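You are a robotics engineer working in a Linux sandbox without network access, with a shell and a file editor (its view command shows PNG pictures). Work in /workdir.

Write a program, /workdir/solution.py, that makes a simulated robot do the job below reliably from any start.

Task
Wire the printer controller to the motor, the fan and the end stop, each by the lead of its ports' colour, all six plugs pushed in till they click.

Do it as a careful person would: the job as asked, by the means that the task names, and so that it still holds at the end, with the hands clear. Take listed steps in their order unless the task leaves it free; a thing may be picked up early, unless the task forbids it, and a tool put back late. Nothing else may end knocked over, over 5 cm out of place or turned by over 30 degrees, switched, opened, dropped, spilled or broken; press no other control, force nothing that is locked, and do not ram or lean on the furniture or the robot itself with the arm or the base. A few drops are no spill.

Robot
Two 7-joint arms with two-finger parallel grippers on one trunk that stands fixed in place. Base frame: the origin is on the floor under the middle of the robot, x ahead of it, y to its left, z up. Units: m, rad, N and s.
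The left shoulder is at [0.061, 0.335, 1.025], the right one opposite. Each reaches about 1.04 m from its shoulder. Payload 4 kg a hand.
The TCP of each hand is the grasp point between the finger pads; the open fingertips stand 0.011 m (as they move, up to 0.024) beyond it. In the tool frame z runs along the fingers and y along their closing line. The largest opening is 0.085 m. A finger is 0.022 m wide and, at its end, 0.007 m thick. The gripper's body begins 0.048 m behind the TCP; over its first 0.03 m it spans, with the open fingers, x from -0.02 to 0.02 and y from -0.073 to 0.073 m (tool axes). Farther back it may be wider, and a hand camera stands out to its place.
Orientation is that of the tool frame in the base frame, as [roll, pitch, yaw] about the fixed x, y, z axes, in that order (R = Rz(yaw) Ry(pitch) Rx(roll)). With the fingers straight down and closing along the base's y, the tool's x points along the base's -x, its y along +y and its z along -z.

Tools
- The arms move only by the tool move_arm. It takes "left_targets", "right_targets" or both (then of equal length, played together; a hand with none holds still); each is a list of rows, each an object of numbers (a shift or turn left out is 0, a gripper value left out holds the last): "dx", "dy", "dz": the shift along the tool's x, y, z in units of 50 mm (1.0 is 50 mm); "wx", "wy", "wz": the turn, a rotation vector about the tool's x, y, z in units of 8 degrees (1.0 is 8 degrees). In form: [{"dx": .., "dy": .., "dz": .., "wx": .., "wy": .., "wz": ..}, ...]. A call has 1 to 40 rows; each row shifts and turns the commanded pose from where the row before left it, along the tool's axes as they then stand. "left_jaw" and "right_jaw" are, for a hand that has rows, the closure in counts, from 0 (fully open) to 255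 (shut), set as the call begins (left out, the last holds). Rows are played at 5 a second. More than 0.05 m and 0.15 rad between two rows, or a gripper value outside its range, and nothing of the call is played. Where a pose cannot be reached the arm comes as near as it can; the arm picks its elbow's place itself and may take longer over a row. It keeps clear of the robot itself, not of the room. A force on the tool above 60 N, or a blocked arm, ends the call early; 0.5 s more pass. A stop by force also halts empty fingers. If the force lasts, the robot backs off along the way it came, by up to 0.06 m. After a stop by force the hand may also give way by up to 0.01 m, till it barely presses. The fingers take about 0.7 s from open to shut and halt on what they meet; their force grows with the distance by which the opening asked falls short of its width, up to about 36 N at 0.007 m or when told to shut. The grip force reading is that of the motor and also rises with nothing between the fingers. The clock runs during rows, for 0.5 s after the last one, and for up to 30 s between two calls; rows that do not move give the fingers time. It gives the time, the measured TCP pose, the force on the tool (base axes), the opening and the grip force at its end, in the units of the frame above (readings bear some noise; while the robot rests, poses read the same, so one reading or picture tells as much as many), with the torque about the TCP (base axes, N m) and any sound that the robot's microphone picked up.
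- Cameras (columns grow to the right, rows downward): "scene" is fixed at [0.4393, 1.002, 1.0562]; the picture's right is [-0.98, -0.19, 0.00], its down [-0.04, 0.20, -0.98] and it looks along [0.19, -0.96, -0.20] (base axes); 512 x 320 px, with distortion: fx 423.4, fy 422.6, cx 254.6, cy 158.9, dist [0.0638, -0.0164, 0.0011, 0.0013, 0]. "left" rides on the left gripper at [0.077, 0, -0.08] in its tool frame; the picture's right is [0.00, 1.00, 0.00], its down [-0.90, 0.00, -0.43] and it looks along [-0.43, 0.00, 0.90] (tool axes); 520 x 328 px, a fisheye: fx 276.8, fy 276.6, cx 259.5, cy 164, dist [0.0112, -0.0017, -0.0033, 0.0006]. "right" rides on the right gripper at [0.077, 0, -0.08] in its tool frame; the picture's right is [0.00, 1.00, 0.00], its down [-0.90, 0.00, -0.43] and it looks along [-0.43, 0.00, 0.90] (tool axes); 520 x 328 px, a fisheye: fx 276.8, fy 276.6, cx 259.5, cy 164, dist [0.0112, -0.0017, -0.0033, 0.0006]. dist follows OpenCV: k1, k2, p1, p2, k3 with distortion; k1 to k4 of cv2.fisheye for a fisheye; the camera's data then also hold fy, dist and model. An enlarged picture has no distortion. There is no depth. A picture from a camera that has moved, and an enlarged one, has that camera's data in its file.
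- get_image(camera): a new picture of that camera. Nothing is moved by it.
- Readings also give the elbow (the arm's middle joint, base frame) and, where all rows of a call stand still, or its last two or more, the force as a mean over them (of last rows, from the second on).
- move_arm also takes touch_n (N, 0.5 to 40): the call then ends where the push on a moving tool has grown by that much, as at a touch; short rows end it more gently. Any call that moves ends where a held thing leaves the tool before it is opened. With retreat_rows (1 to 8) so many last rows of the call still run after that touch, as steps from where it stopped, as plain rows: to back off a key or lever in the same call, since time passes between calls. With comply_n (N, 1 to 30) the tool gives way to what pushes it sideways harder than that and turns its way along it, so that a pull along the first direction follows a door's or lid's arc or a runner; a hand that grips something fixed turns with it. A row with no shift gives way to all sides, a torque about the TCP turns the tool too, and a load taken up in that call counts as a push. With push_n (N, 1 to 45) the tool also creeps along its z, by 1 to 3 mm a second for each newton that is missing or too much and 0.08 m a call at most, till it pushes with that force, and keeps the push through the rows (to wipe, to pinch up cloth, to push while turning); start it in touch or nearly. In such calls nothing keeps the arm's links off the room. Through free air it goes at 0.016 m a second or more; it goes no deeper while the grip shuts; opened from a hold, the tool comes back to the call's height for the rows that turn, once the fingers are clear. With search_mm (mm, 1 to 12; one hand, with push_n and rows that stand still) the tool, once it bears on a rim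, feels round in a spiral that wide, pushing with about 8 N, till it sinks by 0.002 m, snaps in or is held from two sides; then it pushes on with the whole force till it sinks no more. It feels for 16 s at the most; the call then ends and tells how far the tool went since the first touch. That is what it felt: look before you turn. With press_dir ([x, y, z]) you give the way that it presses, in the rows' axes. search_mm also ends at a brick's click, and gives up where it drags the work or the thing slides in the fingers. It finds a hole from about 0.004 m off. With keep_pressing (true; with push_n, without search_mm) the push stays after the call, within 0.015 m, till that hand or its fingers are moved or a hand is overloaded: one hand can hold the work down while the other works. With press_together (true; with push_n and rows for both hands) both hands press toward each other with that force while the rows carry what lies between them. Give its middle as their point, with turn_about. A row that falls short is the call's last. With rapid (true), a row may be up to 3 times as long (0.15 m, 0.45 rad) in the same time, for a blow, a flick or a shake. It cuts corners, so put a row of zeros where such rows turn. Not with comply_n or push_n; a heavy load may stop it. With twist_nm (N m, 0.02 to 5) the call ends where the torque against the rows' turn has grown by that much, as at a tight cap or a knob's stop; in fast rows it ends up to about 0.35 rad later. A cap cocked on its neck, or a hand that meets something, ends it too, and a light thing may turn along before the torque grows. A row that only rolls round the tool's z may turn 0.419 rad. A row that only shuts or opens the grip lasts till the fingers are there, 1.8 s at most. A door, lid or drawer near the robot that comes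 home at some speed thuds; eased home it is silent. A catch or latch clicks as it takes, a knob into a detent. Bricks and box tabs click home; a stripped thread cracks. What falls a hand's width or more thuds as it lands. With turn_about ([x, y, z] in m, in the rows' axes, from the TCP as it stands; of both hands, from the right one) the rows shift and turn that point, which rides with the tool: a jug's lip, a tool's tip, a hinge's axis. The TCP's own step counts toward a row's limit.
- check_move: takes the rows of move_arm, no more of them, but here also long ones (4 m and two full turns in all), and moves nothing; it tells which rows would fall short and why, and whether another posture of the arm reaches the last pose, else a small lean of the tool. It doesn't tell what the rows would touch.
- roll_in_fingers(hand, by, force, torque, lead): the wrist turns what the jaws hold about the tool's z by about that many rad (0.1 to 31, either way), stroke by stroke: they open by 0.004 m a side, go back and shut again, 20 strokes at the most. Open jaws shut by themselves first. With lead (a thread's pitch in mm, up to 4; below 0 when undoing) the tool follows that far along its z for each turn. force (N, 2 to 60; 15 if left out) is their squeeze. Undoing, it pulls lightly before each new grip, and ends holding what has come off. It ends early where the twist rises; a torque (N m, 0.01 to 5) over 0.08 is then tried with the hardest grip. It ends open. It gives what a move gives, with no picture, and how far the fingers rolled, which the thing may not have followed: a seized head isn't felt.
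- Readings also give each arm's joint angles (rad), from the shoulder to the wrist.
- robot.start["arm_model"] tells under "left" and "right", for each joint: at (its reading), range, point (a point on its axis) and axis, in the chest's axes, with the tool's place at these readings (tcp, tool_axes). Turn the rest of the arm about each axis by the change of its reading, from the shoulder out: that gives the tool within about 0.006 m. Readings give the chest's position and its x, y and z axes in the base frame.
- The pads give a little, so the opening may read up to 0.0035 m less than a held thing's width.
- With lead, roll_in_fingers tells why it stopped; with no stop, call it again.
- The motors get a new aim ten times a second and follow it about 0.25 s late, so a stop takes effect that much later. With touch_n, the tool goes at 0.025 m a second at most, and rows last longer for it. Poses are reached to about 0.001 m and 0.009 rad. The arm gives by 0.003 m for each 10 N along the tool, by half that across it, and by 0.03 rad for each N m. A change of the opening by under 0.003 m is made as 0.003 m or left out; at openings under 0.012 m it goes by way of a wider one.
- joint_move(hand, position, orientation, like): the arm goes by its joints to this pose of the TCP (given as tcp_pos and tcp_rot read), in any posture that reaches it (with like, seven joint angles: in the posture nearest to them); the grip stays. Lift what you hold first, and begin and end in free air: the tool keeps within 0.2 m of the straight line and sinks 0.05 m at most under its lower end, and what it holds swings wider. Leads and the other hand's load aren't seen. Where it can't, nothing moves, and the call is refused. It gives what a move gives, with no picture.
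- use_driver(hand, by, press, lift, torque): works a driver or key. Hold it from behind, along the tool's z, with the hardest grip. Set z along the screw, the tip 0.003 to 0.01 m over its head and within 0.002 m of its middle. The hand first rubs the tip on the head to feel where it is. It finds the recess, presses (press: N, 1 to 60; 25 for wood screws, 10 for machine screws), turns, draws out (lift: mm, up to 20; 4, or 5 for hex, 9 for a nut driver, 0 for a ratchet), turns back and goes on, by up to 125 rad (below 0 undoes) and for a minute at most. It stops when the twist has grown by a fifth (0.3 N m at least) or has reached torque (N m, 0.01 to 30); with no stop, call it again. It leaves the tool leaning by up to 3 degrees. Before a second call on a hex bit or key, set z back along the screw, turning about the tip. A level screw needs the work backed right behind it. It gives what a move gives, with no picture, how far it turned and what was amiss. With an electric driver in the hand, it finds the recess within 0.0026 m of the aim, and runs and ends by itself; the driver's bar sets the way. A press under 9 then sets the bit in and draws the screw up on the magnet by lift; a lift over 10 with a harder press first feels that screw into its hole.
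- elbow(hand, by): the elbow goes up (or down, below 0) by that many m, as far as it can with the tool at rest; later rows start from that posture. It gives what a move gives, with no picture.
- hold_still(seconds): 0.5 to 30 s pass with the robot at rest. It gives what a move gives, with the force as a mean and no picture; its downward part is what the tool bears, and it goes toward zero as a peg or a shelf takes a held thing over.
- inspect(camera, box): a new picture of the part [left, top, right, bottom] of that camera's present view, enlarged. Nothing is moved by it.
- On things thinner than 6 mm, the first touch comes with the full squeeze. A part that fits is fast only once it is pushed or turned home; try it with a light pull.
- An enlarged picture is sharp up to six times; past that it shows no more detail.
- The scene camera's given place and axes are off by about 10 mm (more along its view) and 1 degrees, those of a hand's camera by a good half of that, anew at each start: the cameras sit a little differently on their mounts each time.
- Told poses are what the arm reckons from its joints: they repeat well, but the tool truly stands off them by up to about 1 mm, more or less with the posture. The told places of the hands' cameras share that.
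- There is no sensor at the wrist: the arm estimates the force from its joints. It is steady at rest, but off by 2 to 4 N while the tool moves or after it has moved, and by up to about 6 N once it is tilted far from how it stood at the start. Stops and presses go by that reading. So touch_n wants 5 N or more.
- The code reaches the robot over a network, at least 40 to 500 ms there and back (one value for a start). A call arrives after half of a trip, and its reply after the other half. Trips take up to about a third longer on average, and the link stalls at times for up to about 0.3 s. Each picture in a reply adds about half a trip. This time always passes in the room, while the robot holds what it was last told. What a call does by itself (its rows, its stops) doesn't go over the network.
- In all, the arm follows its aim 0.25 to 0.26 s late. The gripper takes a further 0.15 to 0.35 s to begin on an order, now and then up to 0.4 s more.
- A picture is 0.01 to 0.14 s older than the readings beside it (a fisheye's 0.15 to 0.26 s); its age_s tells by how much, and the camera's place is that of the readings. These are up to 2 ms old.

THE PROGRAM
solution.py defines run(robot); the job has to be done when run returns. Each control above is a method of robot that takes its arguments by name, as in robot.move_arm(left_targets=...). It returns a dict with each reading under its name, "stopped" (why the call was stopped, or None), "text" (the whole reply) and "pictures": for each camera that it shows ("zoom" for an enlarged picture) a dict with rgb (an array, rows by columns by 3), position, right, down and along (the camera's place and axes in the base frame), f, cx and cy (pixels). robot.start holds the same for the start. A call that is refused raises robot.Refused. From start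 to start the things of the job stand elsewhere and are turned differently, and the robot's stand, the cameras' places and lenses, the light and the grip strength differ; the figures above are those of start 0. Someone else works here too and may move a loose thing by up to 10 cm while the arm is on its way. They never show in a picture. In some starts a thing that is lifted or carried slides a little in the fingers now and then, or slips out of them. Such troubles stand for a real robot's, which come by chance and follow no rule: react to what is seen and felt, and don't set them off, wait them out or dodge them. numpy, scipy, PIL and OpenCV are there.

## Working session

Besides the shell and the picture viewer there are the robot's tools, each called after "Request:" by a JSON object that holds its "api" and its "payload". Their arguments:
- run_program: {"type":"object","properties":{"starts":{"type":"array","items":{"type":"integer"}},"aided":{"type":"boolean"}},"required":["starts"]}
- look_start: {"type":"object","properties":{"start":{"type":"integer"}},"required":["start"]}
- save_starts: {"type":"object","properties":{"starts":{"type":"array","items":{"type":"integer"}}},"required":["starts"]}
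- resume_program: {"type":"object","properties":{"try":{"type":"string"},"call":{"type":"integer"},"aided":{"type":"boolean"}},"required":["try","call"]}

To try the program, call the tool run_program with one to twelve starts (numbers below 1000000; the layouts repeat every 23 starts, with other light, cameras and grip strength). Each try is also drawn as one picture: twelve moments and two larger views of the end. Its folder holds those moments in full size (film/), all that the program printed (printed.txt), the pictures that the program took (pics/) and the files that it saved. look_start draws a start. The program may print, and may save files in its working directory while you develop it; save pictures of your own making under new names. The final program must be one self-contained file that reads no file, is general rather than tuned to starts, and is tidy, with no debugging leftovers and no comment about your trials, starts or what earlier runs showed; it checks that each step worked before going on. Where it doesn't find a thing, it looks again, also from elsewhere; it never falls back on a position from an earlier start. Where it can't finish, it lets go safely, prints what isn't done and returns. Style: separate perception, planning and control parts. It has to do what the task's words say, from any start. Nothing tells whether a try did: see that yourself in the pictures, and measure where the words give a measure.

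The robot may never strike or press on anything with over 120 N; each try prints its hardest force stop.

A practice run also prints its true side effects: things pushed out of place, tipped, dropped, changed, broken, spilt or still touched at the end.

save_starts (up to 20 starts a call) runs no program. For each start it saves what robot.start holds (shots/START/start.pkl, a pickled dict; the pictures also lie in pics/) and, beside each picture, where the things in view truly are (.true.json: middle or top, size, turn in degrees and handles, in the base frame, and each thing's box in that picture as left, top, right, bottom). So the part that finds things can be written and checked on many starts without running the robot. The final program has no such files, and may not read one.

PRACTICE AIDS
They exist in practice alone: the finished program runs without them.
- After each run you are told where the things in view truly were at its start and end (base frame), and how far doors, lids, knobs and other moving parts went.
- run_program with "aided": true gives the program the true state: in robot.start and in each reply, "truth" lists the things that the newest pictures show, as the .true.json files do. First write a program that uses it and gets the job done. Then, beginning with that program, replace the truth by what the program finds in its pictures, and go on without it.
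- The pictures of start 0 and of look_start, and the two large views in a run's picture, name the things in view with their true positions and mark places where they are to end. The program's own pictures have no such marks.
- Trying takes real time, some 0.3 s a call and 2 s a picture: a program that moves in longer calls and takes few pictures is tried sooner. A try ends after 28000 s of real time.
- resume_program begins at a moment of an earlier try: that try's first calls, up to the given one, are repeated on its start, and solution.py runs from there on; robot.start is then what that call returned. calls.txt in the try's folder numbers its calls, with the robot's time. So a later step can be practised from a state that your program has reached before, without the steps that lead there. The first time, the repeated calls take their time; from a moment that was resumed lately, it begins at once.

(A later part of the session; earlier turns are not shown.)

```bash
cd /workdir && cat src/d_control.py
```

```text
# ----------------------------------------------------------------- control

MOST_STEPS = 14


class Setback(Exception):
    """A step did not work out."""


def tcp(reading, hand):
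    return Pose(reading[f"{hand}_tcp_pos"], Rotation.from_euler("xyz", reading[f"{hand}_tcp_rot"]).as_matrix())


def rows_along(start, waypoints, step):
    """The rows of move_arm that lead from start through the waypoints."""
    rows = []
    for waypoint in waypoints:
        for pose in between(start, waypoint, step):
            change = (start.inverse() @ pose).vector() / np.repeat([50 * MM, 8 * DEG], 3)
            rows.append(dict(zip(("dx", "dy", "dz", "wx", "wy", "wz"), change.tolist())))
            start = pose
    return rows


class Arm:
    """The left arm with its gripper and its camera."""

    def __init__(self, robot):
        self.robot = robot
        self.reading = robot.start
        self.lens = View(robot.start["pictures"]["left"])
        self.told_camera = self.pose.inverse() @ self.lens.told
        self.mount = Pose()
        self.sounds = []

    @property
    def pose(self):
        return tcp(self.reading, "left")

    @property
    def camera(self):
        return self.told_camera @ self.mount

    @property
    def opening(self):
        return self.reading["left_opening"]

    @property
    def force(self):
        return np.array(self.reading["left_force"])

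    def heard(self, sound):
        return any(sound in heard for heard in self.sounds)

    def play(self, rows, **options):
        """Plays rows; False if they were cut short."""
        for first in range(0, len(rows), 40):
            self.reading = self.robot.move_arm(left_targets=rows[first:first + 40], **options)
            self.sounds += re.findall(r"heard: (.*)", self.reading["text"])
            if self.reading["stopped"]:
                return False
        return True

    def move(self, *waypoints, step=30 * MM, **options):
        return self.play(rows_along(self.pose, waypoints, step) + [{}] * 2, **options)

    def creep(self, target, direction, distances, **options):
        """Closes in on target along direction in stages, each of which takes out the last one's error."""
        return all(self.move(target.moved(-distance * MM * direction), step=3 * MM, **options)
                   for distance in distances)

    def grip(self, opening):
        counts = int(np.clip(255 * (1 - opening / FULL_OPENING), 0, 255))
        self.play([{}] * 6, left_jaw=counts)

    def look(self, points=None):
        """A picture, enlarged around the points if any are given."""
        if points is None:
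            return View(self.robot.get_image(camera="left")["pictures"]["left"], self.mount)
        pixels = np.clip(self.lens.project(points, self.pose @ self.camera), 0, self.lens.size)
        half = np.maximum(np.ptp(pixels, axis=0) / 2, 44)
        middle = np.clip((pixels.min(0) + pixels.max(0)) / 2, half, self.lens.size - half)
        box = [int(value) for value in (*(middle - half), *(middle + half))]
        return View(self.robot.inspect(camera="left", box=box)["pictures"]["zoom"], self.mount)

    def make_ready(self):
        """Moves the right hand out of the way and gives the left wrist room to turn both ways."""
        right = tcp(self.reading, "right")
        rest = Pose([0.32, -0.36, 1.1], right.R)
        self.reading = self.robot.move_arm(right_targets=rows_along(right, [rest], 30 * MM))
        home = Pose([0.42, 0.15, 1.1], hand_axes())
        self.move(home)
        if abs(self.reading["left_joint angles"][6]) > np.pi / 2:
            self.flip_wrist()
            self.move(home)

    def flip_wrist(self):
        """Changes to the wrist's other posture, with the hand almost in line with the forearm so that it swings little."""
        hand = self.pose
        wrist = withdrawn(hand, WRIST_BEHIND_TCP).p
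        forearm = unit(wrist - self.reading["left_elbow"])
        bend = np.arccos(hand.R[:, 2] @ forearm)
        self.move(Pose(wrist, turn(unit(np.cross(hand.R[:, 2], forearm)) * (bend - 0.3))) @ hand.moved(-wrist))
        joints = np.array(self.reading["left_joint angles"]) * [1, 1, 1, 1, 1, -1, 1] + [0, 0, 0, 0, np.pi, 0, np.pi]
        self.reading = self.robot.joint_move(hand="left", position=self.reading["left_tcp_pos"],
                                             orientation=self.reading["left_tcp_rot"], like=wrapped(joints).tolist())


class Job:
    """The steps of the work. Each checks its outcome and raises Setback if that is not as meant."""

    def __init__(self, robot):
        self.arm = Arm(robot)
        self.row = None
        self.views = []  # of the bench, from the last survey
        self.plugs = []  # the loose plugs that it found, but for the one in work
        self.load = None  # the plug between the fingers, in the hand's frame
        self.taken = None  # that plug where it was taken up
        self.hanging = {}  # by port, plugs that stick in it but are not home
        self.misses = []  # the hand's poses at grips that failed
        self.spots = []  # where plugs have been laid down
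        self.colour = COLOURS[0]  # of the lead in work
        self.attempts = dict.fromkeys(COLOURS, 0)

    def travel(self, goal, opening=None, careful=False):
        """Goes to goal over the things on the bench. A careful hand stops if its lead snags."""
        waypoints = route(self.row, self.arm.pose, goal, max(opening or 0, self.arm.opening))
        options = {"touch_n": 10} if careful else {}
        if opening is not None:
            options["left_jaw"] = int(255 * (1 - opening / FULL_OPENING))
        if not self.arm.move(*waypoints, **options):
            raise Setback("the hand was stopped on its way")

    def look_from(self, target, heading, slant, distance, points=None, roll=0.0):
        for farther in np.arange(0, 0.2, 0.02):
            hand = viewing_pose(self.arm.camera, target, heading, slant, distance + farther, roll)
            if room_for(self.row, [hand], FULL_OPENING) > 15 * MM and hand(fingertips(FULL_OPENING))[:, 2].min() > self.row.bench + 0.05:
                break
        self.travel(hand, FULL_OPENING)
        return self.arm.look(points)

    # Finding things.

    def find_boxes(self):
        for x, y in ((0.68, 0.28), (0.62, 0.1), (0.62, 0.45), (0.5, 0.28), (0.62, -0.1)):
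            self.arm.move(viewing_pose(self.arm.camera, np.array([x, y, TYPICAL_BENCH]), 0, 15 * DEG, 0.45))
            guess = find_controller(self.arm.look())
            if guess is None:
                continue
            for aside, slant, distance in ((0, 50, 0.34), (-0.05, 58, 0.4), (0.05, 45, 0.3)):
                self.arm.move(viewing_pose(self.arm.camera, guess([0, aside, 0]), guess.heading, slant * DEG, distance))
                self.row = find_row(self.arm.look(guess(corners([0, -0.3, -0.06], [0, 0.3, 0.06]))), guess)
                if self.row and self.measure_ports():
                    return
        self.row = None
        raise Setback("the boxes were not found")

    def measure_ports(self):
        """Measures the ports closely, and with them the camera's mount; False if a box was not seen well."""
        row, sightings = self.row, []
        for box, pose in sorted(row.boxes.items(), key=lambda item: row.frame.inverse()(item[1].p)[1]):
            ports = [port for port in row.ports if port.box == box]
            patches = np.vstack([port.pose(corners([0, -0.032, -0.027], [0, 0.032, 0.027])) for port in ports])
            angles = [(0, 35), (0, 62), (-35, 45), (35, 45), (-18, 55), (18, 55)]
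            wanted, seen = (4 if box == "controller" else 2), 0
            for aside, slant in angles:
                view = self.look_from(pose.p, row.heading + aside * DEG, slant * DEG, 0.19, patches)
                found = [(view, port, measure_patch(view, port)) for port in ports]
                found = [sighting for sighting in found if sighting[2] is not None]
                sightings += found
                seen += bool(found)
                if seen == wanted:
                    break
            if not seen:
                return False
        self.arm.mount, self.row, misfits = calibrate(row, sightings)
        return np.median(misfits) < 0.5 * MM

    def survey(self):
        """The loose plugs of the leads that are not done."""
        row = self.row
        wanted = {colour: sum(not port.filled for port in row.ports_of(colour)) for colour in COLOURS}
        found = {colour: [] for colour in COLOURS if wanted[colour]}
        stations = [(-0.11, -0.12, 0), (-0.11, 0.12, 0), (-0.04, 0.26, 0), (-0.04, -0.26, 0), (-0.03, 0, 0), (-0.24, 0, 0)]
        stations[:2] = sorted(stations[:2], key=lambda station: np.linalg.norm(row.frame(station) - self.arm.pose.p))
        self.views = []
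        for station in stations:
            area = row.frame(station + corners([-0.15, -0.2, 0], [0.15, 0.2, 0]))
            self.views.append(self.look_from(row.frame(station), row.heading, 15 * DEG, 0.37, area))
            found = {colour: distinct(plugs + find_plugs(self.views[-1], row, colour))[:wanted[colour]]
                     for colour, plugs in found.items()}
            if sum(plug.score > 0.7 for plugs in found.values() for plug in plugs) == sum(wanted.values()):
                break
        return sum(found.values(), [])

    def check_ports(self, ports):
        """Looks whether each port has its plug. One counts as home only if it was also heard to click."""
        for box, pose in self.row.boxes.items():
            pending = [port for port in ports if port.box == box]
            for aside, slant in ((0, 15), (-30, 25), (30, 25)):
                if not pending:
                    break
                area = np.vstack([port.pose(corners([-0.045, -0.02, 0], [0.01, 0.02, 0])) for port in pending])
                view = self.look_from(area.mean(0), pose.heading + aside * DEG, slant * DEG, 0.2, area)
                for port in list(pending):
                    self.hanging[port] = plug = locate_in_port(view, port)
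                    if port.filled and is_home(plug, port):
                        self.hanging[port] = None
                    elif port.filled:
                        continue
                    pending.remove(port)
            for port in pending:
                port.filled = False

    def look_closely(self, plug):
        """The plug as seen from above and from both sides."""
        area = plug.pose(corners([-0.06, -0.035, 0], [0.025, 0.035, 0.03]))
        views = [self.look_from(plug.middle, plug.pose.heading, 10 * DEG, 0.23, area, roll * DEG) for roll in (35, -35, 0)]
        found = locate_loose(views[::-1], self.row, plug)
        if found is None:
            raise Setback(f"the {plug.colour} plug was not found on a close look")
        return found

    # Handling.

    def lower_onto(self, grip):
        """Brings the open fingers down to a grip on the bench, by feel."""
        arm, down = self.arm, grip.hand.R[:, 2]
        self.travel(withdrawn(grip.hand, APPROACH), grip.opening)
        if arm.creep(grip.hand, down, (18, 12), touch_n=8):
            arm.creep(grip.hand, down, (0,) if grip.style.height else (2, -3), touch_n=6)
        if (grip.hand.p - arm.pose.p) @ down > 3 * MM:
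            self.misses.append(grip.hand)
            raise Setback("the fingers came down on something")

    def pick(self, plug, grip):
        """Takes a plug from the bench and lifts it."""
        arm, colour = self.arm, plug.colour
        self.lower_onto(grip)
        arm.grip(0)
        if not PLUG_HEIGHT - 2 * MM < arm.opening < grip.width + 1.5 * MM:
            self.misses.append(grip.hand)
            raise Setback(f"the fingers did not close on the {colour} plug alone")
        self.taken, self.load = plug, Plug(colour, arm.pose.inverse() @ plug.pose)
        if abs(self.load.pose.R[1, 1]) > 0.7:
            self.load.pose = squared(self.load.pose)
        if not grip.style.roll and abs(plug.pose.R[2, 2] - 1) < 1e-4:
            seen = self.look_in_hand((3, 1, 0.02, 0.02, 0.02, 0.02))
            self.load = seen if seen.score > 0.4 else self.load
        self.lift()

    def look_in_hand(self, leeway):
        hand, load = self.arm.pose, self.load
        view = self.arm.look((hand @ load.pose)(corners([-28 * MM, -13 * MM, -9 * MM], [12 * MM, 13 * MM, 9 * MM])))
        return locate_in_hand(view, hand, self.arm.opening, load.colour, load.pose, leeway)

    def lift(self):
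        """Draws the plug back a little, from under anything that lies on it, and raises it."""
        hand = self.arm.pose
        back = hand.moved(-12 * MM * (hand @ self.load.pose).R[:, 0] + 4 * MM * UP)
        if not self.arm.move(back, withdrawn(back, APPROACH), touch_n=12):
            raise Setback(f"the {self.load.colour} lead did not come up freely")

    def let_go(self):
        self.load = None
        self.arm.grip(self.arm.opening + 10 * MM)
        self.arm.move(withdrawn(self.arm.pose, APPROACH), step=10 * MM)

    def set_down(self):
        """Lowers the plug till it or a finger touches, and lets go."""
        arm = self.arm
        lowest = min(arm.pose(fingertips(arm.opening))[:, 2].min(), (arm.pose @ self.load.pose).p[2] - PLUG_HEIGHT / 2)
        arm.move(arm.pose.moved((self.row.bench + 1 * MM - lowest) * UP), step=3 * MM, touch_n=7)
        self.let_go()

    def lay_down(self):
        """Takes the plug to a spot where it can be gripped well, and leaves it there."""
        hand = self.arm.pose
        plug = Plug(self.load.colour, hand @ self.load.pose)
        spot = free_spot(self.row, self.taken, self.plugs, self.views, self.spots)
        self.spots.append(spot)
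        hand = level(spot.p, spot.heading - plug.pose.heading) @ hand.moved(-plug.pose.p)
        self.travel(within_reach(hand, spot.p).moved(25 * MM * UP), careful=True)
        self.set_down()

    def check_hold(self, port):
        """Looks at the plug in the hand anew, in case it has slid or rolled."""
        colour, held = self.load.colour, self.load.pose
        if self.arm.opening < PLUG_WIDTH[colour] - 1.5 * MM:
            raise Setback(f"the {colour} plug slipped in the fingers")
        askew = self.arm.opening > PLUG_WIDTH[colour] + 0.35 * MM
        seen = self.look_in_hand((3, 1, 3, 8 if askew else 0.3, 8, 0.3))
        if seen.score < 0.45:
            raise Setback(f"the {colour} plug was not seen well between the fingers")
        self.load.pose = updated_hold(held, seen.pose, self.arm.camera.p)
        if not can_insert(self.row, port, self.load.pose, 8 * MM):
            raise Setback(f"the {colour} plug slid too far in the fingers")

    def push_home(self, port, feel):
        """One push into the port, straight or feeling round for the slot. True if the plug clicked."""
        arm, axis = self.arm, port.pose.R[:, 0]
        seated = port.pose @ self.load.pose.inverse()
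        arm.move(seated.moved(-26 * MM * axis), step=10 * MM, touch_n=12)
        arm.creep(seated, axis, (20, 15, 10.5), touch_n=8)
        arm.sounds.clear()
        if feel:
            arm.play([{}] * 5, push_n=22, search_mm=4, press_dir=(axis @ arm.pose.R).tolist())
        else:
            arm.move(seated.moved(11 * MM * axis), step=1.2 * MM, touch_n=21)
        if not arm.heard("snap") and (seated.p - arm.pose.p) @ axis < NOSE_LENGTH - 1 * MM:
            arm.move(arm.pose.moved(20 * MM * axis), step=1.2 * MM, touch_n=30)
        push = -arm.force @ axis
        if push > 7:
            arm.move(arm.pose.moved(-0.45 * MM * push * axis), step=2 * MM)
        return arm.heard("snap") and not arm.heard("pop")

    def insert(self, port):
        """Seats the plug that the hand holds, and lets go of it."""
        arm = self.arm
        for attempt in range(3):
            waiting = port.pose @ Pose([-55 * MM, 0, 0])
            hand = within_reach(waiting @ self.load.pose.inverse(), waiting.p)
            if attempt:
                arm.move(hand, step=5 * MM, touch_n=12)
            else:
                self.travel(hand, careful=True)
            self.check_hold(port)
            if self.push_home(port, feel=attempt > 0):
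                port.filled = True
                return self.let_go()
            self.draw_out(port)
        raise Setback(f"the plug did not click into {port}")

    def draw_out(self, port):
        arm, start = self.arm, self.arm.pose
        arm.move(start.moved(-28 * MM * port.pose.R[:, 0]), step=1.5 * MM, touch_n=40)
        if np.linalg.norm(arm.pose.p - start.p) < 20 * MM:
            self.load = None
            raise Setback(f"the plug did not come out of {port}")

    def transfer(self, source, pose, target):
        """Takes the plug that sticks in one port at pose, rolling the hand as need be, and seats it in the target."""
        arm, roll = self.arm, roll_for(target)
        hand = grip_in_port(pose, roll)
        width = PLUG_WIDTH[source.colour] * np.cos(roll) + PLUG_HEIGHT * abs(np.sin(roll))
        self.travel(withdrawn(hand, APPROACH), width + 8 * MM)
        if not arm.creep(hand, hand.R[:, 2], (22, 8, 0), touch_n=10):
            raise Setback(f"the fingers met something on their way to {source}")
        arm.grip(0)
        if abs(arm.opening - width) > 2 * MM:
            raise Setback(f"the fingers got no hold on the plug in {source}")
        self.taken, self.load = Plug(source.colour, pose), Plug(source.colour, arm.pose.inverse() @ pose)
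        self.draw_out(source)
        source.filled = False
        self.insert(target)

    def tug(self, plug):
        """Moves a plug that can't be gripped toward a free spot by its cable."""
        arm = self.arm
        view = arm.look(plug.pose(corners([-0.17, -0.1, 0], [0, 0.1, 0])))
        grips = [cable_grip(self.row, plug, seen, self.misses) for seen in (view, *self.views)]
        grip = next((grip for grip in grips if grip), None)
        if grip is None:
            raise Setback(f"there is no way to take hold of the {plug.colour} lead")
        spot = free_spot(self.row, plug, self.plugs, self.views, self.spots)
        self.lower_onto(grip)
        arm.grip(0)
        self.misses.append(grip.hand)
        if arm.opening < CABLE_WIDTH / 2:
            raise Setback(f"the fingers missed the {plug.colour} cable")
        shift = tug_shift(self.row, plug, arm.pose([0, 0, TIPS_BEYOND_TCP]), spot)
        raised = arm.pose.moved(4 * MM * UP)
        arm.move(raised, raised.moved(shift), touch_n=7)
        self.let_go()

    def recover(self):
        """Frees the hand. What it still holds is laid down, at a free spot if the hand gets there."""
        if self.load and self.arm.opening > CABLE_WIDTH / 2:
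            try:
                self.lay_down()
            except Setback:
                self.set_down()
        else:
            self.let_go()

    # The whole.

    def step(self):
        """Brings one plug nearer to its port."""
        row = self.row
        for port in row.ports:
            plug = self.hanging.pop(port, None)
            if plug:
                self.colour = port.colour
                return self.transfer(port, plug.pose, port)
        for self.colour in COLOURS:
            controller, device = row.ports_of(self.colour)
            if controller.filled and not device.filled and roll_for(device) and self.attempts[self.colour] < 12:
                return self.transfer(controller, controller.pose, device)
        plugs = self.survey()
        if not plugs:
            raise Setback("no loose plug was found")
        plug, port = next_plug(row, plugs, self.misses, self.attempts)
        self.colour, self.plugs = plug.colour, [other for other in plugs if other is not plug]
        plug = self.look_closely(plug)
        around = Surroundings(plug.views, row, plug)
        if grip := direct_grip(row, plug, port, around, self.misses):
            self.pick(plug, grip)
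            self.insert(port)
        elif grip := moving_grip(row, plug, around, self.misses):
            self.pick(plug, grip)
            self.lay_down()
        else:
            self.tug(plug)

    def work(self):
        self.arm.make_ready()
        self.find_boxes()
        ports = self.row.ports
        for _ in range(MOST_STEPS):
            try:
                self.step()
                unsure = ports if all(port.filled for port in ports) else []
            except Setback as setback:
                print(f"Setback: {setback}.")
                self.recover()
                unsure = self.row.ports_of(self.colour)
            self.attempts[self.colour] += 1
            self.check_ports(unsure)
            if all(port.filled for port in ports):
                break

    def finish(self):
        """Empties the hand and takes it clear of the work."""
        if self.row:
            if self.load:
                self.recover()
            self.travel(viewing_pose(self.arm.camera, self.row.frame([-0.1, 0, 0]), self.row.heading, 30 * DEG, 0.4),
                        FULL_OPENING)

    def report(self):
        if self.row is None:
            return "Not done: no lead is wired."
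        empty = [str(port) for port in self.row.ports if not port.filled]
        return f"Not done: {', '.join(empty)}." if empty else "Done: all six plugs clicked and are seen to be home."


def run(robot):
    job = Job(robot)
    for part in (job.work, job.finish):
        try:
            part()
        except (Setback, robot.Refused) as trouble:
            print(f"Stopped: {trouble}.")
    print(job.report())
```

```bash
cd /workdir && cat src/b_perception.py
```

```text
# -------------------------------------------------------------- perception

class View:
    """A picture with its camera. mount corrects the camera's told place."""

    def __init__(self, picture, mount=Pose()):
        axes = np.array([picture["right"], picture["down"], picture["along"]]).T
        self.told = Pose(picture["position"], Rotation.from_matrix(axes).as_matrix())
        self.pose = self.told @ mount
        self.rgb = picture["rgb"].astype(np.float32)
        self.focal = np.array([picture["f"], picture.get("fy", picture["f"])])
        self.centre = np.array([picture["cx"], picture["cy"]])
        self.fisheye = np.array(picture["dist"]) if picture.get("model") == "fisheye" else None
        self.size = np.array(self.rgb.shape[1::-1])

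    def _lens(self, angle):
        return angle * (1 + angle ** 2 * np.polyval(self.fisheye[::-1], angle ** 2))

    def project(self, points, pose=None):
        local = (pose or self.pose).inverse()(points)
        across, depth = local[..., :2], local[..., 2:]
        if self.fisheye is None:
            flat = across / np.maximum(depth, 1e-3)
        else:
            angle = np.arctan2(np.linalg.norm(across, axis=-1, keepdims=True), depth)
            flat = unit(across) * self._lens(np.minimum(angle, 1.3))
        return flat * self.focal + self.centre

    def on_plane(self, pixels, height):
        """Where the rays through the pixels meet a level plane."""
        flat = (np.asarray(pixels, float) - self.centre) / self.focal
        if self.fisheye is not None:
            angles = np.linspace(0, 1.3, 200)
            radius = np.linalg.norm(flat, axis=-1, keepdims=True)
            flat = unit(flat) * np.tan(np.interp(radius, self._lens(angles), angles))
        rays = np.concatenate([flat, np.ones_like(flat[..., :1])], -1) @ self.pose.R.T
        return self.pose.p + rays * (height - self.pose.p[2]) / np.minimum(rays[..., 2:], -1e-3)

    def scale(self, point):
        """Pixels to the metre at a point."""
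        return self.focal[0] / np.linalg.norm(point - self.pose.p)

    def shows(self, points):
        pixels = self.project(points)
        return np.all((pixels >= 0) & (pixels <= self.size - 1), -1)

    def at(self, layer, points):
        return sample(layer, self.project(points))

    def silhouette(self, points, grow=0.0):
        """The mask of the points' convex hull, grown by so many metres."""
        mask = np.zeros(self.rgb.shape[:2], np.uint8)
        hull = cv2.convexHull(np.clip(self.project(points), -3000, 3000).round().astype(np.int32))
        cv2.fillConvexPoly(mask, hull, 1)
        rim = int(round(2 * grow * self.scale(np.mean(points, 0))))
        if rim:
            cv2.polylines(mask, [hull], True, 1, min(rim, 200))
        return mask > 0

    @cached_property
    def smooth(self):
        return cv2.GaussianBlur(self.rgb, (0, 0), 0.7)

    @cached_property
    def brightness(self):
        return self.smooth.mean(-1)

    @cached_property
    def tint(self):
        """For each colour, its surplus over the others. It mixes linearly across an edge."""
        r, g, b = np.moveaxis(self.smooth, -1, 0)
        return {"blue": b - r, "red": r - g, "yellow": g - b}

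    @cached_property
    def strength(self):
        """For each colour, how surely a pixel has it, from 0 to 1, whatever the shade."""
        r, g, b = np.moveaxis(self.smooth + 4, -1, 0)

        def ramp(value, low, high):
            return np.clip((value - low) / (high - low), 0, 1)

        lit = ramp(self.smooth.max(-1), 25, 45)
        return {
            "blue": lit * ramp(1 - r / b, 0.15, 0.45) * ramp(1 - g / b, 0.05, 0.2) * ramp(g / r, 0.9, 1.05),
            "red": lit * ramp(1 - np.maximum(g, b) / r, 0.25, 0.55) * ramp(1 - (g - b) / r, 0.72, 0.82),
            "yellow": lit * ramp(1 - b / g, 0.35, 0.6) * ramp(g / r, 0.55, 0.68) * ramp(r / g, 0.95, 1.05),
            "teal": lit * ramp(1 - r / g, 0.2, 0.45) * ramp(g / b, 0.8, 0.92) * ramp(b / g, 0.7, 0.82),
        }

    @cached_property
    def leads(self):
        return np.max([self.strength[colour] for colour in COLOURS], 0)


def sample(layer, pixels):
    return map_coordinates(np.asarray(layer, np.float32), [pixels[..., 1], pixels[..., 0]], order=1, mode="nearest")


def outlines(mask):
    return cv2.findContours(mask.astype(np.uint8), cv2.RETR_EXTERNAL, cv2.CHAIN_APPROX_NONE)[0]


def find_edges(layer, pixels, normals, reach, gate=None):
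    """Where the layer falls off along each outward normal, and by how much a pixel.

    With a gate, only edges count that have the gate high inside and low outside.
    """
    steps = np.arange(-reach - 4, reach + 4.25, 0.5)
    line = pixels[:, None] + steps[:, None] * normals[:, None]
    fall = np.maximum(-2 * gaussian_filter1d(sample(layer, line), 1.5, axis=1, order=1), 0)
    merit = fall * (abs(steps) <= reach) / (1 + (steps / reach) ** 2)
    if gate is not None:
        step = 3 * normals[:, None]
        merit *= np.maximum(sample(gate, line - step) - sample(gate, line + step), 0)
    best = merit.argmax(1)
    each = np.arange(len(best))
    peak = np.maximum(fall - 0.4 * fall[each, best, None], 0) * (abs(steps - steps[best, None]) <= 2.5)
    offset = peak @ steps / np.maximum(peak.sum(1), 1e-9)
    return pixels + offset[:, None] * normals, merit[each, best]


# The row of boxes.

def find_controller(view):
    """A rough pose of the controller's middle port, from its teal lid and the side where the leads lie."""
    top = TYPICAL_BENCH + PORT_HEIGHT + BLOCKS["controller"][0][1][2] * MM
    mask = cv2.morphologyEx((view.strength["teal"] > 0.5).astype(np.uint8), cv2.MORPH_CLOSE, np.ones((5, 5)))
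    leads = view.on_plane(np.argwhere(view.leads > 0.6)[:, ::-1], TYPICAL_BENCH)
    for outline in sorted(outlines(mask), key=cv2.contourArea, reverse=True)[:3]:
        lid = cv2.convexHull(view.on_plane(outline[:, 0], top)[:, :2].astype(np.float32))
        middle, sides, angle = cv2.minAreaRect(lid)
        long, short = max(sides), min(sides)
        if not (0.115 < long < 0.19 and 0.045 < short < 0.09 and cv2.contourArea(lid) > 0.7 * long * short):
            continue
        pose = level([*middle, TYPICAL_BENCH + PORT_HEIGHT], angle * DEG + (sides[0] > sides[1]) * np.pi / 2)
        local = pose.inverse()(leads)
        sides_of_leads = local[(abs(local[:, 1]) < 0.3) & (abs(abs(local[:, 0]) - 0.17) < 0.12), 0]
        if len(sides_of_leads) > 50:
            facing = pose.heading + np.pi * (np.mean(sides_of_leads > 0) > 0.5)
            return level(pose.p, facing) @ Pose([-short / 2, 0, 0])
    return None


def slotted_blobs(view, colour):
    """The middles of the colour's blobs that have a dark slot in them."""
    middles = []
    for outline in outlines(view.strength[colour] > 0.5):
        hull = cv2.convexHull(outline)
        moments = cv2.moments(hull)
        if moments["m00"] < 40 or cv2.contourArea(outline) < 0.6 * moments["m00"]:
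            continue
        middle = np.array([moments["m10"], moments["m01"]]) / moments["m00"]
        ring = middle + 0.75 * (hull[:, 0] - middle)
        value = view.smooth.max(-1)
        if sample(value, middle[None])[0] < 0.8 * np.median(sample(value, ring)):
            middles.append(middle)
    return middles


def find_row(view, guess):
    """The row from a picture of its front. guess is the rough pose of the controller's middle port."""
    blobs = {colour: slotted_blobs(view, colour) for colour in COLOURS}
    ports = np.outer([1, 0, -1], [0, PORT_PITCH, 0])
    fits = []
    for triple in itertools.product(*blobs.values()):
        seen = view.on_plane(np.array(triple), guess.p[2])
        if np.linalg.norm(seen - guess(ports), axis=1).max() < 0.09:
            fit = least_squares(lambda x: (view.project(level(x[:3], x[3])(ports)) - triple).ravel(),
                                [*seen[1], guess.heading])
            if fit.cost < 3 and abs(fit.x[2] - guess.p[2]) < 0.08:
                fits.append(fit)
    if not fits:
        return None
    x = min(fits, key=lambda fit: fit.cost).x
    boxes = {"controller": level(x[:3], x[3])}
    for colour in COLOURS:
        points = view.on_plane(np.array(blobs[colour]), x[2])
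        local = boxes["controller"].inverse()(points)
        misfit = abs(local[:, 0]) + ((abs(local[:, 1]) < 0.085) | (abs(local[:, 1]) > 0.4))
        if misfit.min() > 0.04:
            return None
        boxes[DEVICE[colour]] = level(points[misfit.argmin()], x[3])
    return Row(boxes)


def patch_corners(pose):
    return pose(np.array([[0, -1, -1], [0, 1, -1], [0, 1, 1], [0, -1, 1]]) * [0, *PATCH_SIZE] / 2)


def measure_patch(view, port):
    """The pixels of the four corners of a port's patch, or None unless all its sides are seen."""
    expected = view.project(patch_corners(port.pose))
    area = cv2.contourArea(expected.astype(np.float32))
    shapes = [shape for shape in outlines(view.strength[port.colour] > 0.5)
              if 0.7 < cv2.contourArea(shape) / area < 1.4]
    if not shapes:
        return None
    shape = min(shapes, key=lambda shape: np.linalg.norm(shape.mean((0, 1)) - expected.mean(0)))
    quad = cv2.approxPolyDP(shape, 0.02 * cv2.arcLength(shape, True), True)[:, 0].astype(float)
    if len(quad) != 4 or quad.min() < 4 or (quad > view.size - 5).any():
        return None
    middle = quad.mean(0)
    order = [np.linalg.norm(quad - middle - corner, axis=1).argmin() for corner in expected - expected.mean(0)]
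    if len(set(order)) < 4:
        return None
    lines = []
    for a, b in zip(quad[order], np.roll(quad[order], -1, 0)):
        normal = unit((b - a)[::-1] * [1, -1])
        normal *= np.sign(normal @ (a - middle))
        along = a + np.linspace(0.1, 0.9, 30)[:, None] * (b - a)
        edge, _ = find_edges(view.tint[port.colour], along, np.tile(normal, (30, 1)), 5)
        _, spread, axes = np.linalg.svd(edge - edge.mean(0))
        if spread[1] / np.sqrt(30) > 0.4:
            return None
        lines.append(np.r_[axes[1], -axes[1] @ edge.mean(0)])
    crossings = np.cross(np.roll(lines, 1, 0), lines)
    return crossings[:, :2] / crossings[:, 2:]


def calibrate(row, sightings):
    """Fits the camera's mount and the boxes to sightings (view, port, corner pixels).

    Returns the mount, the new row and each sighting's misfit in metres.
    """
    names = list(row.boxes)

    def unpack(x):
        boxes = {name: level(x[6 + 4 * k:9 + 4 * k], x[9 + 4 * k]) for k, name in enumerate(names)}
        return Pose.from_vector(x[:6]), Row(boxes)

    def misfits(x):
        mount, fitted = unpack(x)
        return np.array([
            (view.project(patch_corners(fitted.ports[row.ports.index(port)].pose), view.told @ mount) - pixels)
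            / view.scale(port.pose.p) for view, port, pixels in sightings])

    start = np.r_[np.zeros(6), np.ravel([[*pose.p, pose.heading] for pose in row.boxes.values()])]
    leeway = np.r_[[6 * MM] * 3, [0.7 * DEG] * 3, [0.05] * (4 * len(names))]

    def residuals(x):
        return np.r_[misfits(x).ravel() / (0.1 * MM), (x - start) / leeway]

    x = least_squares(residuals, start, x_scale=leeway).x
    x = least_squares(residuals, x, x_scale=leeway, loss="cauchy").x
    return *unpack(x), np.sqrt((misfits(x) ** 2).mean((1, 2)))


# The plugs.

def hidden_by_row(view, row):
    """The mask of the boxes and of the plugs that are seated in them."""
    return np.any([view.silhouette(pose(corners(low, high))) for pose, low, high in row.blocks()], 0)


def match_plug(view, colour, middle, hidden):
    """The level pose near middle (a body's centre) that looks most like a plug, with a score of up to 1."""
    half = PLUG_WIDTH[colour] / 2
    parts = [
        grid(np.array([-19, -15, -11, -7, -3]) * MM, [2.5 * MM - half, 0, half - 2.5 * MM], [0]),
        grid(np.array([-25, -28, -31, -34, -38]) * MM, [0], [0]),
        np.vstack([grid(np.array([-18, -11, -4]) * MM, [-half - 4.5 * MM, half + 4.5 * MM], [0]),
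                   grid([-28 * MM], [-7 * MM, 7 * MM], [0]), grid([6 * MM, 9 * MM], [-3 * MM, 3 * MM], [0])]),
        grid([4.5 * MM, 5.5 * MM], [-1.5 * MM, 1.5 * MM], [2.5 * MM]),
        grid([5 * MM], [-half - 2 * MM, half + 2 * MM], [0]),
    ]
    shifts = middle + grid(*[np.arange(-4.5, 5, 1.5) * MM] * 2, [0])
    turns = turn(np.outer(np.arange(0, 360, 5) * DEG, UP))

    def read(layer, part):
        offsets = np.einsum("hij,pj->hpi", turns, part + [PLUG_LENGTH / 2, 0, 0])
        return view.at(layer, shifts[:, None, None] + offsets).mean(-1)

    own = view.strength[colour] * ~hidden
    covered = np.maximum(own, 0.6 * view.leads * ~hidden)
    body, tail, outside = read(covered, parts[0]), read(covered, parts[1]), read(own, parts[2])
    nose = np.clip(read(view.brightness, parts[3]) / (read(view.brightness, parts[4]) + 1) - 1, 0, 0.3) / 0.3
    score = 0.45 * body + 0.3 * tail + 0.25 * nose * (1 - read(view.leads, parts[3])) - 0.45 * outside
    i, k = np.unravel_index(score.argmax(), score.shape)
    return Plug(colour, Pose(shifts[i], turns[k]) @ Pose([PLUG_LENGTH / 2, 0, 0]), score[i, k], (view,))


def bench_points(row, height):
    """A millimetre grid over the bench in front of the row."""
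    xs, ys = np.arange(-400, 120) * MM, np.arange(-500, 500) * MM
    return row.frame(grid(xs, ys, [height])).reshape(len(xs), len(ys), 3)


def from_above(view, layers, points):
    pixels = view.project(points).astype(np.float32)
    return [cv2.remap(layer, pixels, None, cv2.INTER_LINEAR) for layer in layers]


def find_plugs(view, row, colour):
    """A lead's loose plugs on the bench: its thick places that have a nose and a tail."""
    hidden = hidden_by_row(view, row)
    points = bench_points(row, PLUG_HEIGHT / 2)
    own, every = from_above(view, [view.strength[colour] * ~hidden, view.leads * ~hidden], points)
    solid = cv2.morphologyEx((every > 0.5).astype(np.uint8), cv2.MORPH_CLOSE, np.ones((3, 3)))
    _, labels, extents, _ = cv2.connectedComponentsWithStats(solid)
    on_a_lead = np.hypot(extents[:, cv2.CC_STAT_WIDTH], extents[:, cv2.CC_STAT_HEIGHT])[labels] > 48
    share = cv2.GaussianBlur(own, (0, 0), 5) * on_a_lead * (cv2.distanceTransform(solid, cv2.DIST_L2, 5) >= 4.5)
    plugs = []
    for _ in range(6):
        i, k = np.unravel_index(share.argmax(), share.shape)
        if share[i, k] < 0.4:
            break
        cv2.circle(share, (int(k), int(i)), 13, 0, -1)
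        plugs.append(match_plug(view, colour, points[i, k], hidden))
    return [plug for plug in plugs if plug.score > 0.55 and not is_a_boot(plug, view, row)]


def is_a_boot(plug, view, row):
    """Whether what was taken for a loose plug is the boot of a seated one."""
    return any(sample(view.silhouette(port.pose(corners(*tail_box(15 * MM))), 3 * MM), view.project([plug.middle]))
               for port in row.ports_of(plug.colour) if port.filled)


def find_cable(view, row, colour):
    """Level poses along the straight stretches of a lead's cable, each with x along the cable."""
    points = bench_points(row, CABLE_WIDTH / 2)
    own, = from_above(view, [view.strength[colour] * ~hidden_by_row(view, row)], points)
    cells = points[own > 0.5]
    poses = []
    for cell in cells[::7]:
        near = cells[np.linalg.norm(cells - cell, axis=1) < 11 * MM]
        middle = near.mean(0)
        if len(near) < 30 or any(np.linalg.norm(middle - pose.p) < 10 * MM for pose in poses):
            continue
        _, spread, axes = np.linalg.svd(near - middle, full_matrices=False)
        along, across = spread[:2] / np.sqrt(len(near))
        if along > 5.5 * MM and across < 2 * MM:
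            poses.append(level(middle, np.arctan2(axes[0, 1], axes[0, 0])))
    return poses


def other_leads(view, row, plug):
    """Where the picture shows any lead but the plug and the first stretch of its cable."""
    own = view.silhouette(plug.pose(corners(*body_box(plug.colour))), 2 * MM)
    own |= view.silhouette(plug.pose(corners([-70 * MM, -9 * MM, -4 * MM], [-PLUG_LENGTH, 9 * MM, 2 * MM])))
    layers = [view.strength[colour] * ~(own & (colour == plug.colour)) for colour in COLOURS]
    return np.max(layers, 0) * ~hidden_by_row(view, row)


class Surroundings:
    """The space that leads take up around a plug, carved out of the views."""

    def __init__(self, views, row, plug):
        self.views = views
        self.others = [other_leads(view, row, plug) for view in views]
        self.top = plug.pose(corners(*body_box(plug.colour)))[:, 2].max()

    def occupied(self, points):
        """Whether each point has a lead's colour in all views that show it. Low ones may be hidden by the plug."""
        shown = np.array([view.shows(points) for view in self.views])
        coloured = np.array([np.where(points[:, 2] > self.top, view.at(others, points), view.at(view.leads, points))
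                             for view, others in zip(self.views, self.others)]) > 0.5
        return (coloured | ~shown).all(0) & shown.any(0)


def distinct(plugs):
    """The best of each group of sightings of one plug, best first."""
    kept = []
    for plug in sorted(plugs, key=lambda plug: -plug.score):
        if all(np.linalg.norm(plug.middle - other.middle) > 14 * MM for other in kept):
            kept.append(plug)
    return kept


def box_outline(view, pose, low, high, rounding):
    """Points on the outline of a rounded box as the view sees it, their outward normals and their edges' numbers."""
    eye = pose.inverse()(view.pose.p)
    low, high = low + rounding, high - rounding
    points, normals, edges = [], [], []
    for axis in range(3):
        across = [k for k in range(3) if k != axis]
        for number, sides in enumerate(itertools.product((-1, 1), repeat=2)):
            outward = np.zeros(3)
            outward[across] = sides
            corner = np.where(outward > 0, high, low)
            facing = ((eye - corner) * outward)[across] > 0
            if facing[0] == facing[1]:
                continue
            count = max(int((high - low)[axis] / (0.5 * MM)), 3)
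            line = np.tile(corner, (count, 1))
            line[:, axis] = np.linspace(low[axis] + 0.4 * MM, high[axis] - 0.4 * MM, count)
            normal = unit(np.cross(np.eye(3)[axis], corner - eye))
            normal *= np.sign(normal @ outward)
            points.append(line + rounding * normal)
            normals.append(np.tile(normal, (count, 1)))
            edges.append(np.full(count, 4 * axis + number))
    return np.vstack(points), np.vstack(normals), np.concatenate(edges)


def plug_edges(view, colour, pose, reach, usable=None):
    """Pairs the outline of a plug at pose with edges in the picture, up to reach metres off.

    usable tells of points in space whether an edge may be sought there.
    Returns the model's points, the pixels found, their normals, and which of them were clear edges.
    """
    body, nose = body_box(colour) + np.array([[RIM_GLOSS], [-RIM_GLOSS]]), nose_box(colour)
    tail = view.silhouette(pose(corners(*tail_box(25 * MM))), 1 * MM)
    body_mask = view.silhouette(pose(corners(*body)), 0.3 * MM)
    found = []
    for box, rounding, excluded, layer, gate in (
            (body, PLUG_ROUNDING, tail, view.tint[colour], view.strength[colour]),
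            (nose, 0.0, body_mask, view.brightness * (1 - 0.7 * view.leads), None)):
        points, normals, edges = box_outline(view, pose, *box, rounding)
        pixels = view.project(pose(points))
        on_rib = (edges < 4) & (abs(points[:, 0] + 15 * MM) < 4.2 * MM)
        use = (sample(excluded, pixels) < 0.5) & ~on_rib & view.shows(pose(points))
        if usable:
            use &= usable(pose(points))
        points, pixels = points[use], pixels[use]
        normals = unit(view.project(pose(points + 0.1 * MM * normals[use])) - pixels)
        edge, merit = find_edges(layer, pixels, normals, max(reach * view.scale(pose.p), 2.0), gate)
        found.append((points, edge, normals, merit > 3))
    return [np.concatenate(part) for part in zip(*found)]


def fit_plug(views, colour, guess, leeway, reach=3 * MM, usable=None):
    """The plug whose outline fits the pictures; its score is the share of the outline that was matched.

    leeway tells how far it may be from guess: along and about its own x, y and z.
    The pictures after the first may each be shifted a little.
    """
    leeway = np.r_[np.array(leeway) * np.repeat([MM, DEG], 3), [0.4 * MM] * (2 * len(views) - 2)]
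    x = np.zeros(len(leeway))
    for reach in (reach, reach / 2, 1 * MM, 0.6 * MM, 0.5 * MM):
        edges = [plug_edges(view, colour, guess @ Pose.from_vector(x), reach, usable) for view in views]
        clear = np.concatenate([found[3] for found in edges])
        if clear.sum() < 12:
            return Plug(colour, guess, 0.0, views)

        def misfit(x):
            pose, shifts = guess @ Pose.from_vector(x), np.r_[0, 0, x[6:]].reshape(-1, 2)
            return np.concatenate([(((view.project(pose(points)) - edge) / view.scale(guess.p) + shift) * normals).sum(1)
                                   for view, shift, (points, edge, normals, _) in zip(views, shifts, edges)])[clear]

        def residuals(x):
            soft = misfit(x) / (0.3 * reach)
            return np.r_[np.sign(soft) * np.sqrt(np.log1p(soft ** 2) * 25 * len(views) / len(soft)), x / leeway]

        x = least_squares(residuals, x, x_scale=leeway, max_nfev=15).x
    return Plug(colour, guess @ Pose.from_vector(x), np.sum(abs(misfit(x)) < 0.25 * MM) / len(clear), views)


def raised_guess(views, plug):
    """The height and pitch, along the first view's line of sight, at which all views agree best with a plug."""
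    sight = views[0].pose.p - plug.middle
    inside = grid(np.array([-20, -14, -8, -2]) * MM, [-3 * MM, 3 * MM], [-3 * MM, 3 * MM])
    inside = np.vstack([inside, grid(np.arange(-36, -22, 2) * MM, [0], [0])])
    poses = [Pose(plug.middle + rise * sight / sight[2], plug.pose.R @ turn([0, pitch, 0])) @ Pose([along, 0, 0])
             for rise, pitch, along in grid(np.arange(0, 45, 2.5) * MM, np.arange(-20, 61, 10) * DEG,
                                            PLUG_LENGTH / 2 + np.array([-3, 0, 3]) * MM)]
    points = np.array([pose(inside) for pose in poses])
    agreement = sum(view.at(cv2.GaussianBlur(view.strength[plug.colour], (0, 0), 1.5 * MM * view.scale(plug.middle)),
                            points).mean(1) for view in views)
    return poses[agreement.argmax()]


def locate_loose(views, row, guess):
    """The loose plug near guess, or None. The first view is from above; the others tell if it is raised or tilted."""
    rough = find_plugs(views[0], row, guess.colour)
    if not rough:
        return None
    rough = min(rough, key=lambda plug: np.linalg.norm(plug.middle - guess.middle))
    flat = fit_plug(views[:1], rough.colour, rough.pose, (3, 3, 0.02, 0.02, 0.02, 8))
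    if flat.score < 0.9:
        raised = raised_guess(views, rough)
        starts = [flat.pose] + [raised @ Pose(R=turn([roll, 0, 0])) for roll in np.arange(-60, 91, 30) * DEG]
        free = max((fit_plug(views, rough.colour, start, (4, 3, 3, 20, 15, 10)) for start in starts),
                   key=lambda plug: plug.score)
        if np.abs((flat.pose.inverse() @ free.pose).vector()[2:5] / [1.2 * MM, 4 * DEG, 4 * DEG]).max() > 1:
            return Plug(free.colour, right_way_up(free.pose), free.score, views) if free.score > 0.4 else None
    return Plug(flat.colour, flat.pose, flat.score, views) if flat.score > 0.4 else None


def right_way_up(pose):
    """A plug is the same either way up; this is the pose with its z upward."""
    return pose if pose.R[2, 2] > 0 else Pose(pose.p, pose.R * [1, -1, -1])


def locate_in_hand(view, hand, opening, colour, held, leeway):
    """The plug between the pads, in the hand's frame, by those of its edges that stand free of them."""
    def fit(guess):
        return fit_plug([view], colour, hand @ guess, leeway, 4 * MM,
                        usable=lambda points: abs(hand.inverse()(points)[:, 1]) < opening / 2 - 1 * MM)

    plug = fit(held)
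    if plug.score < 0.6 and leeway[4] > 1:
        slides = grid(np.array([-6, 0, 6]) * MM, [0], [0], [0], np.array([-15, 0, 15]) * DEG, [0])
        plug = max((fit(held @ Pose.from_vector(slide)) for slide in slides), key=lambda plug: plug.score)
    return Plug(colour, hand.inverse() @ plug.pose, plug.score)


def locate_in_port(view, port):
    """The plug that is in the port, wholly or in part, or None."""
    fits = [fit_plug([view], port.colour, port.pose @ Pose([-out, 0, 0]), (3, 1, 0.3, 1, 2, 5), 2.5 * MM,
                     usable=lambda points: port.pose.inverse()(points)[:, 0] < -7 * MM)
            for out in (0, 4 * MM)]
    plug = max(fits, key=lambda plug: plug.score)
    return plug if plug.score > 0.5 else None


def is_home(plug, port):
    return plug is not None and port.pose.inverse()(plug.pose.p)[0] > -2 * MM
```

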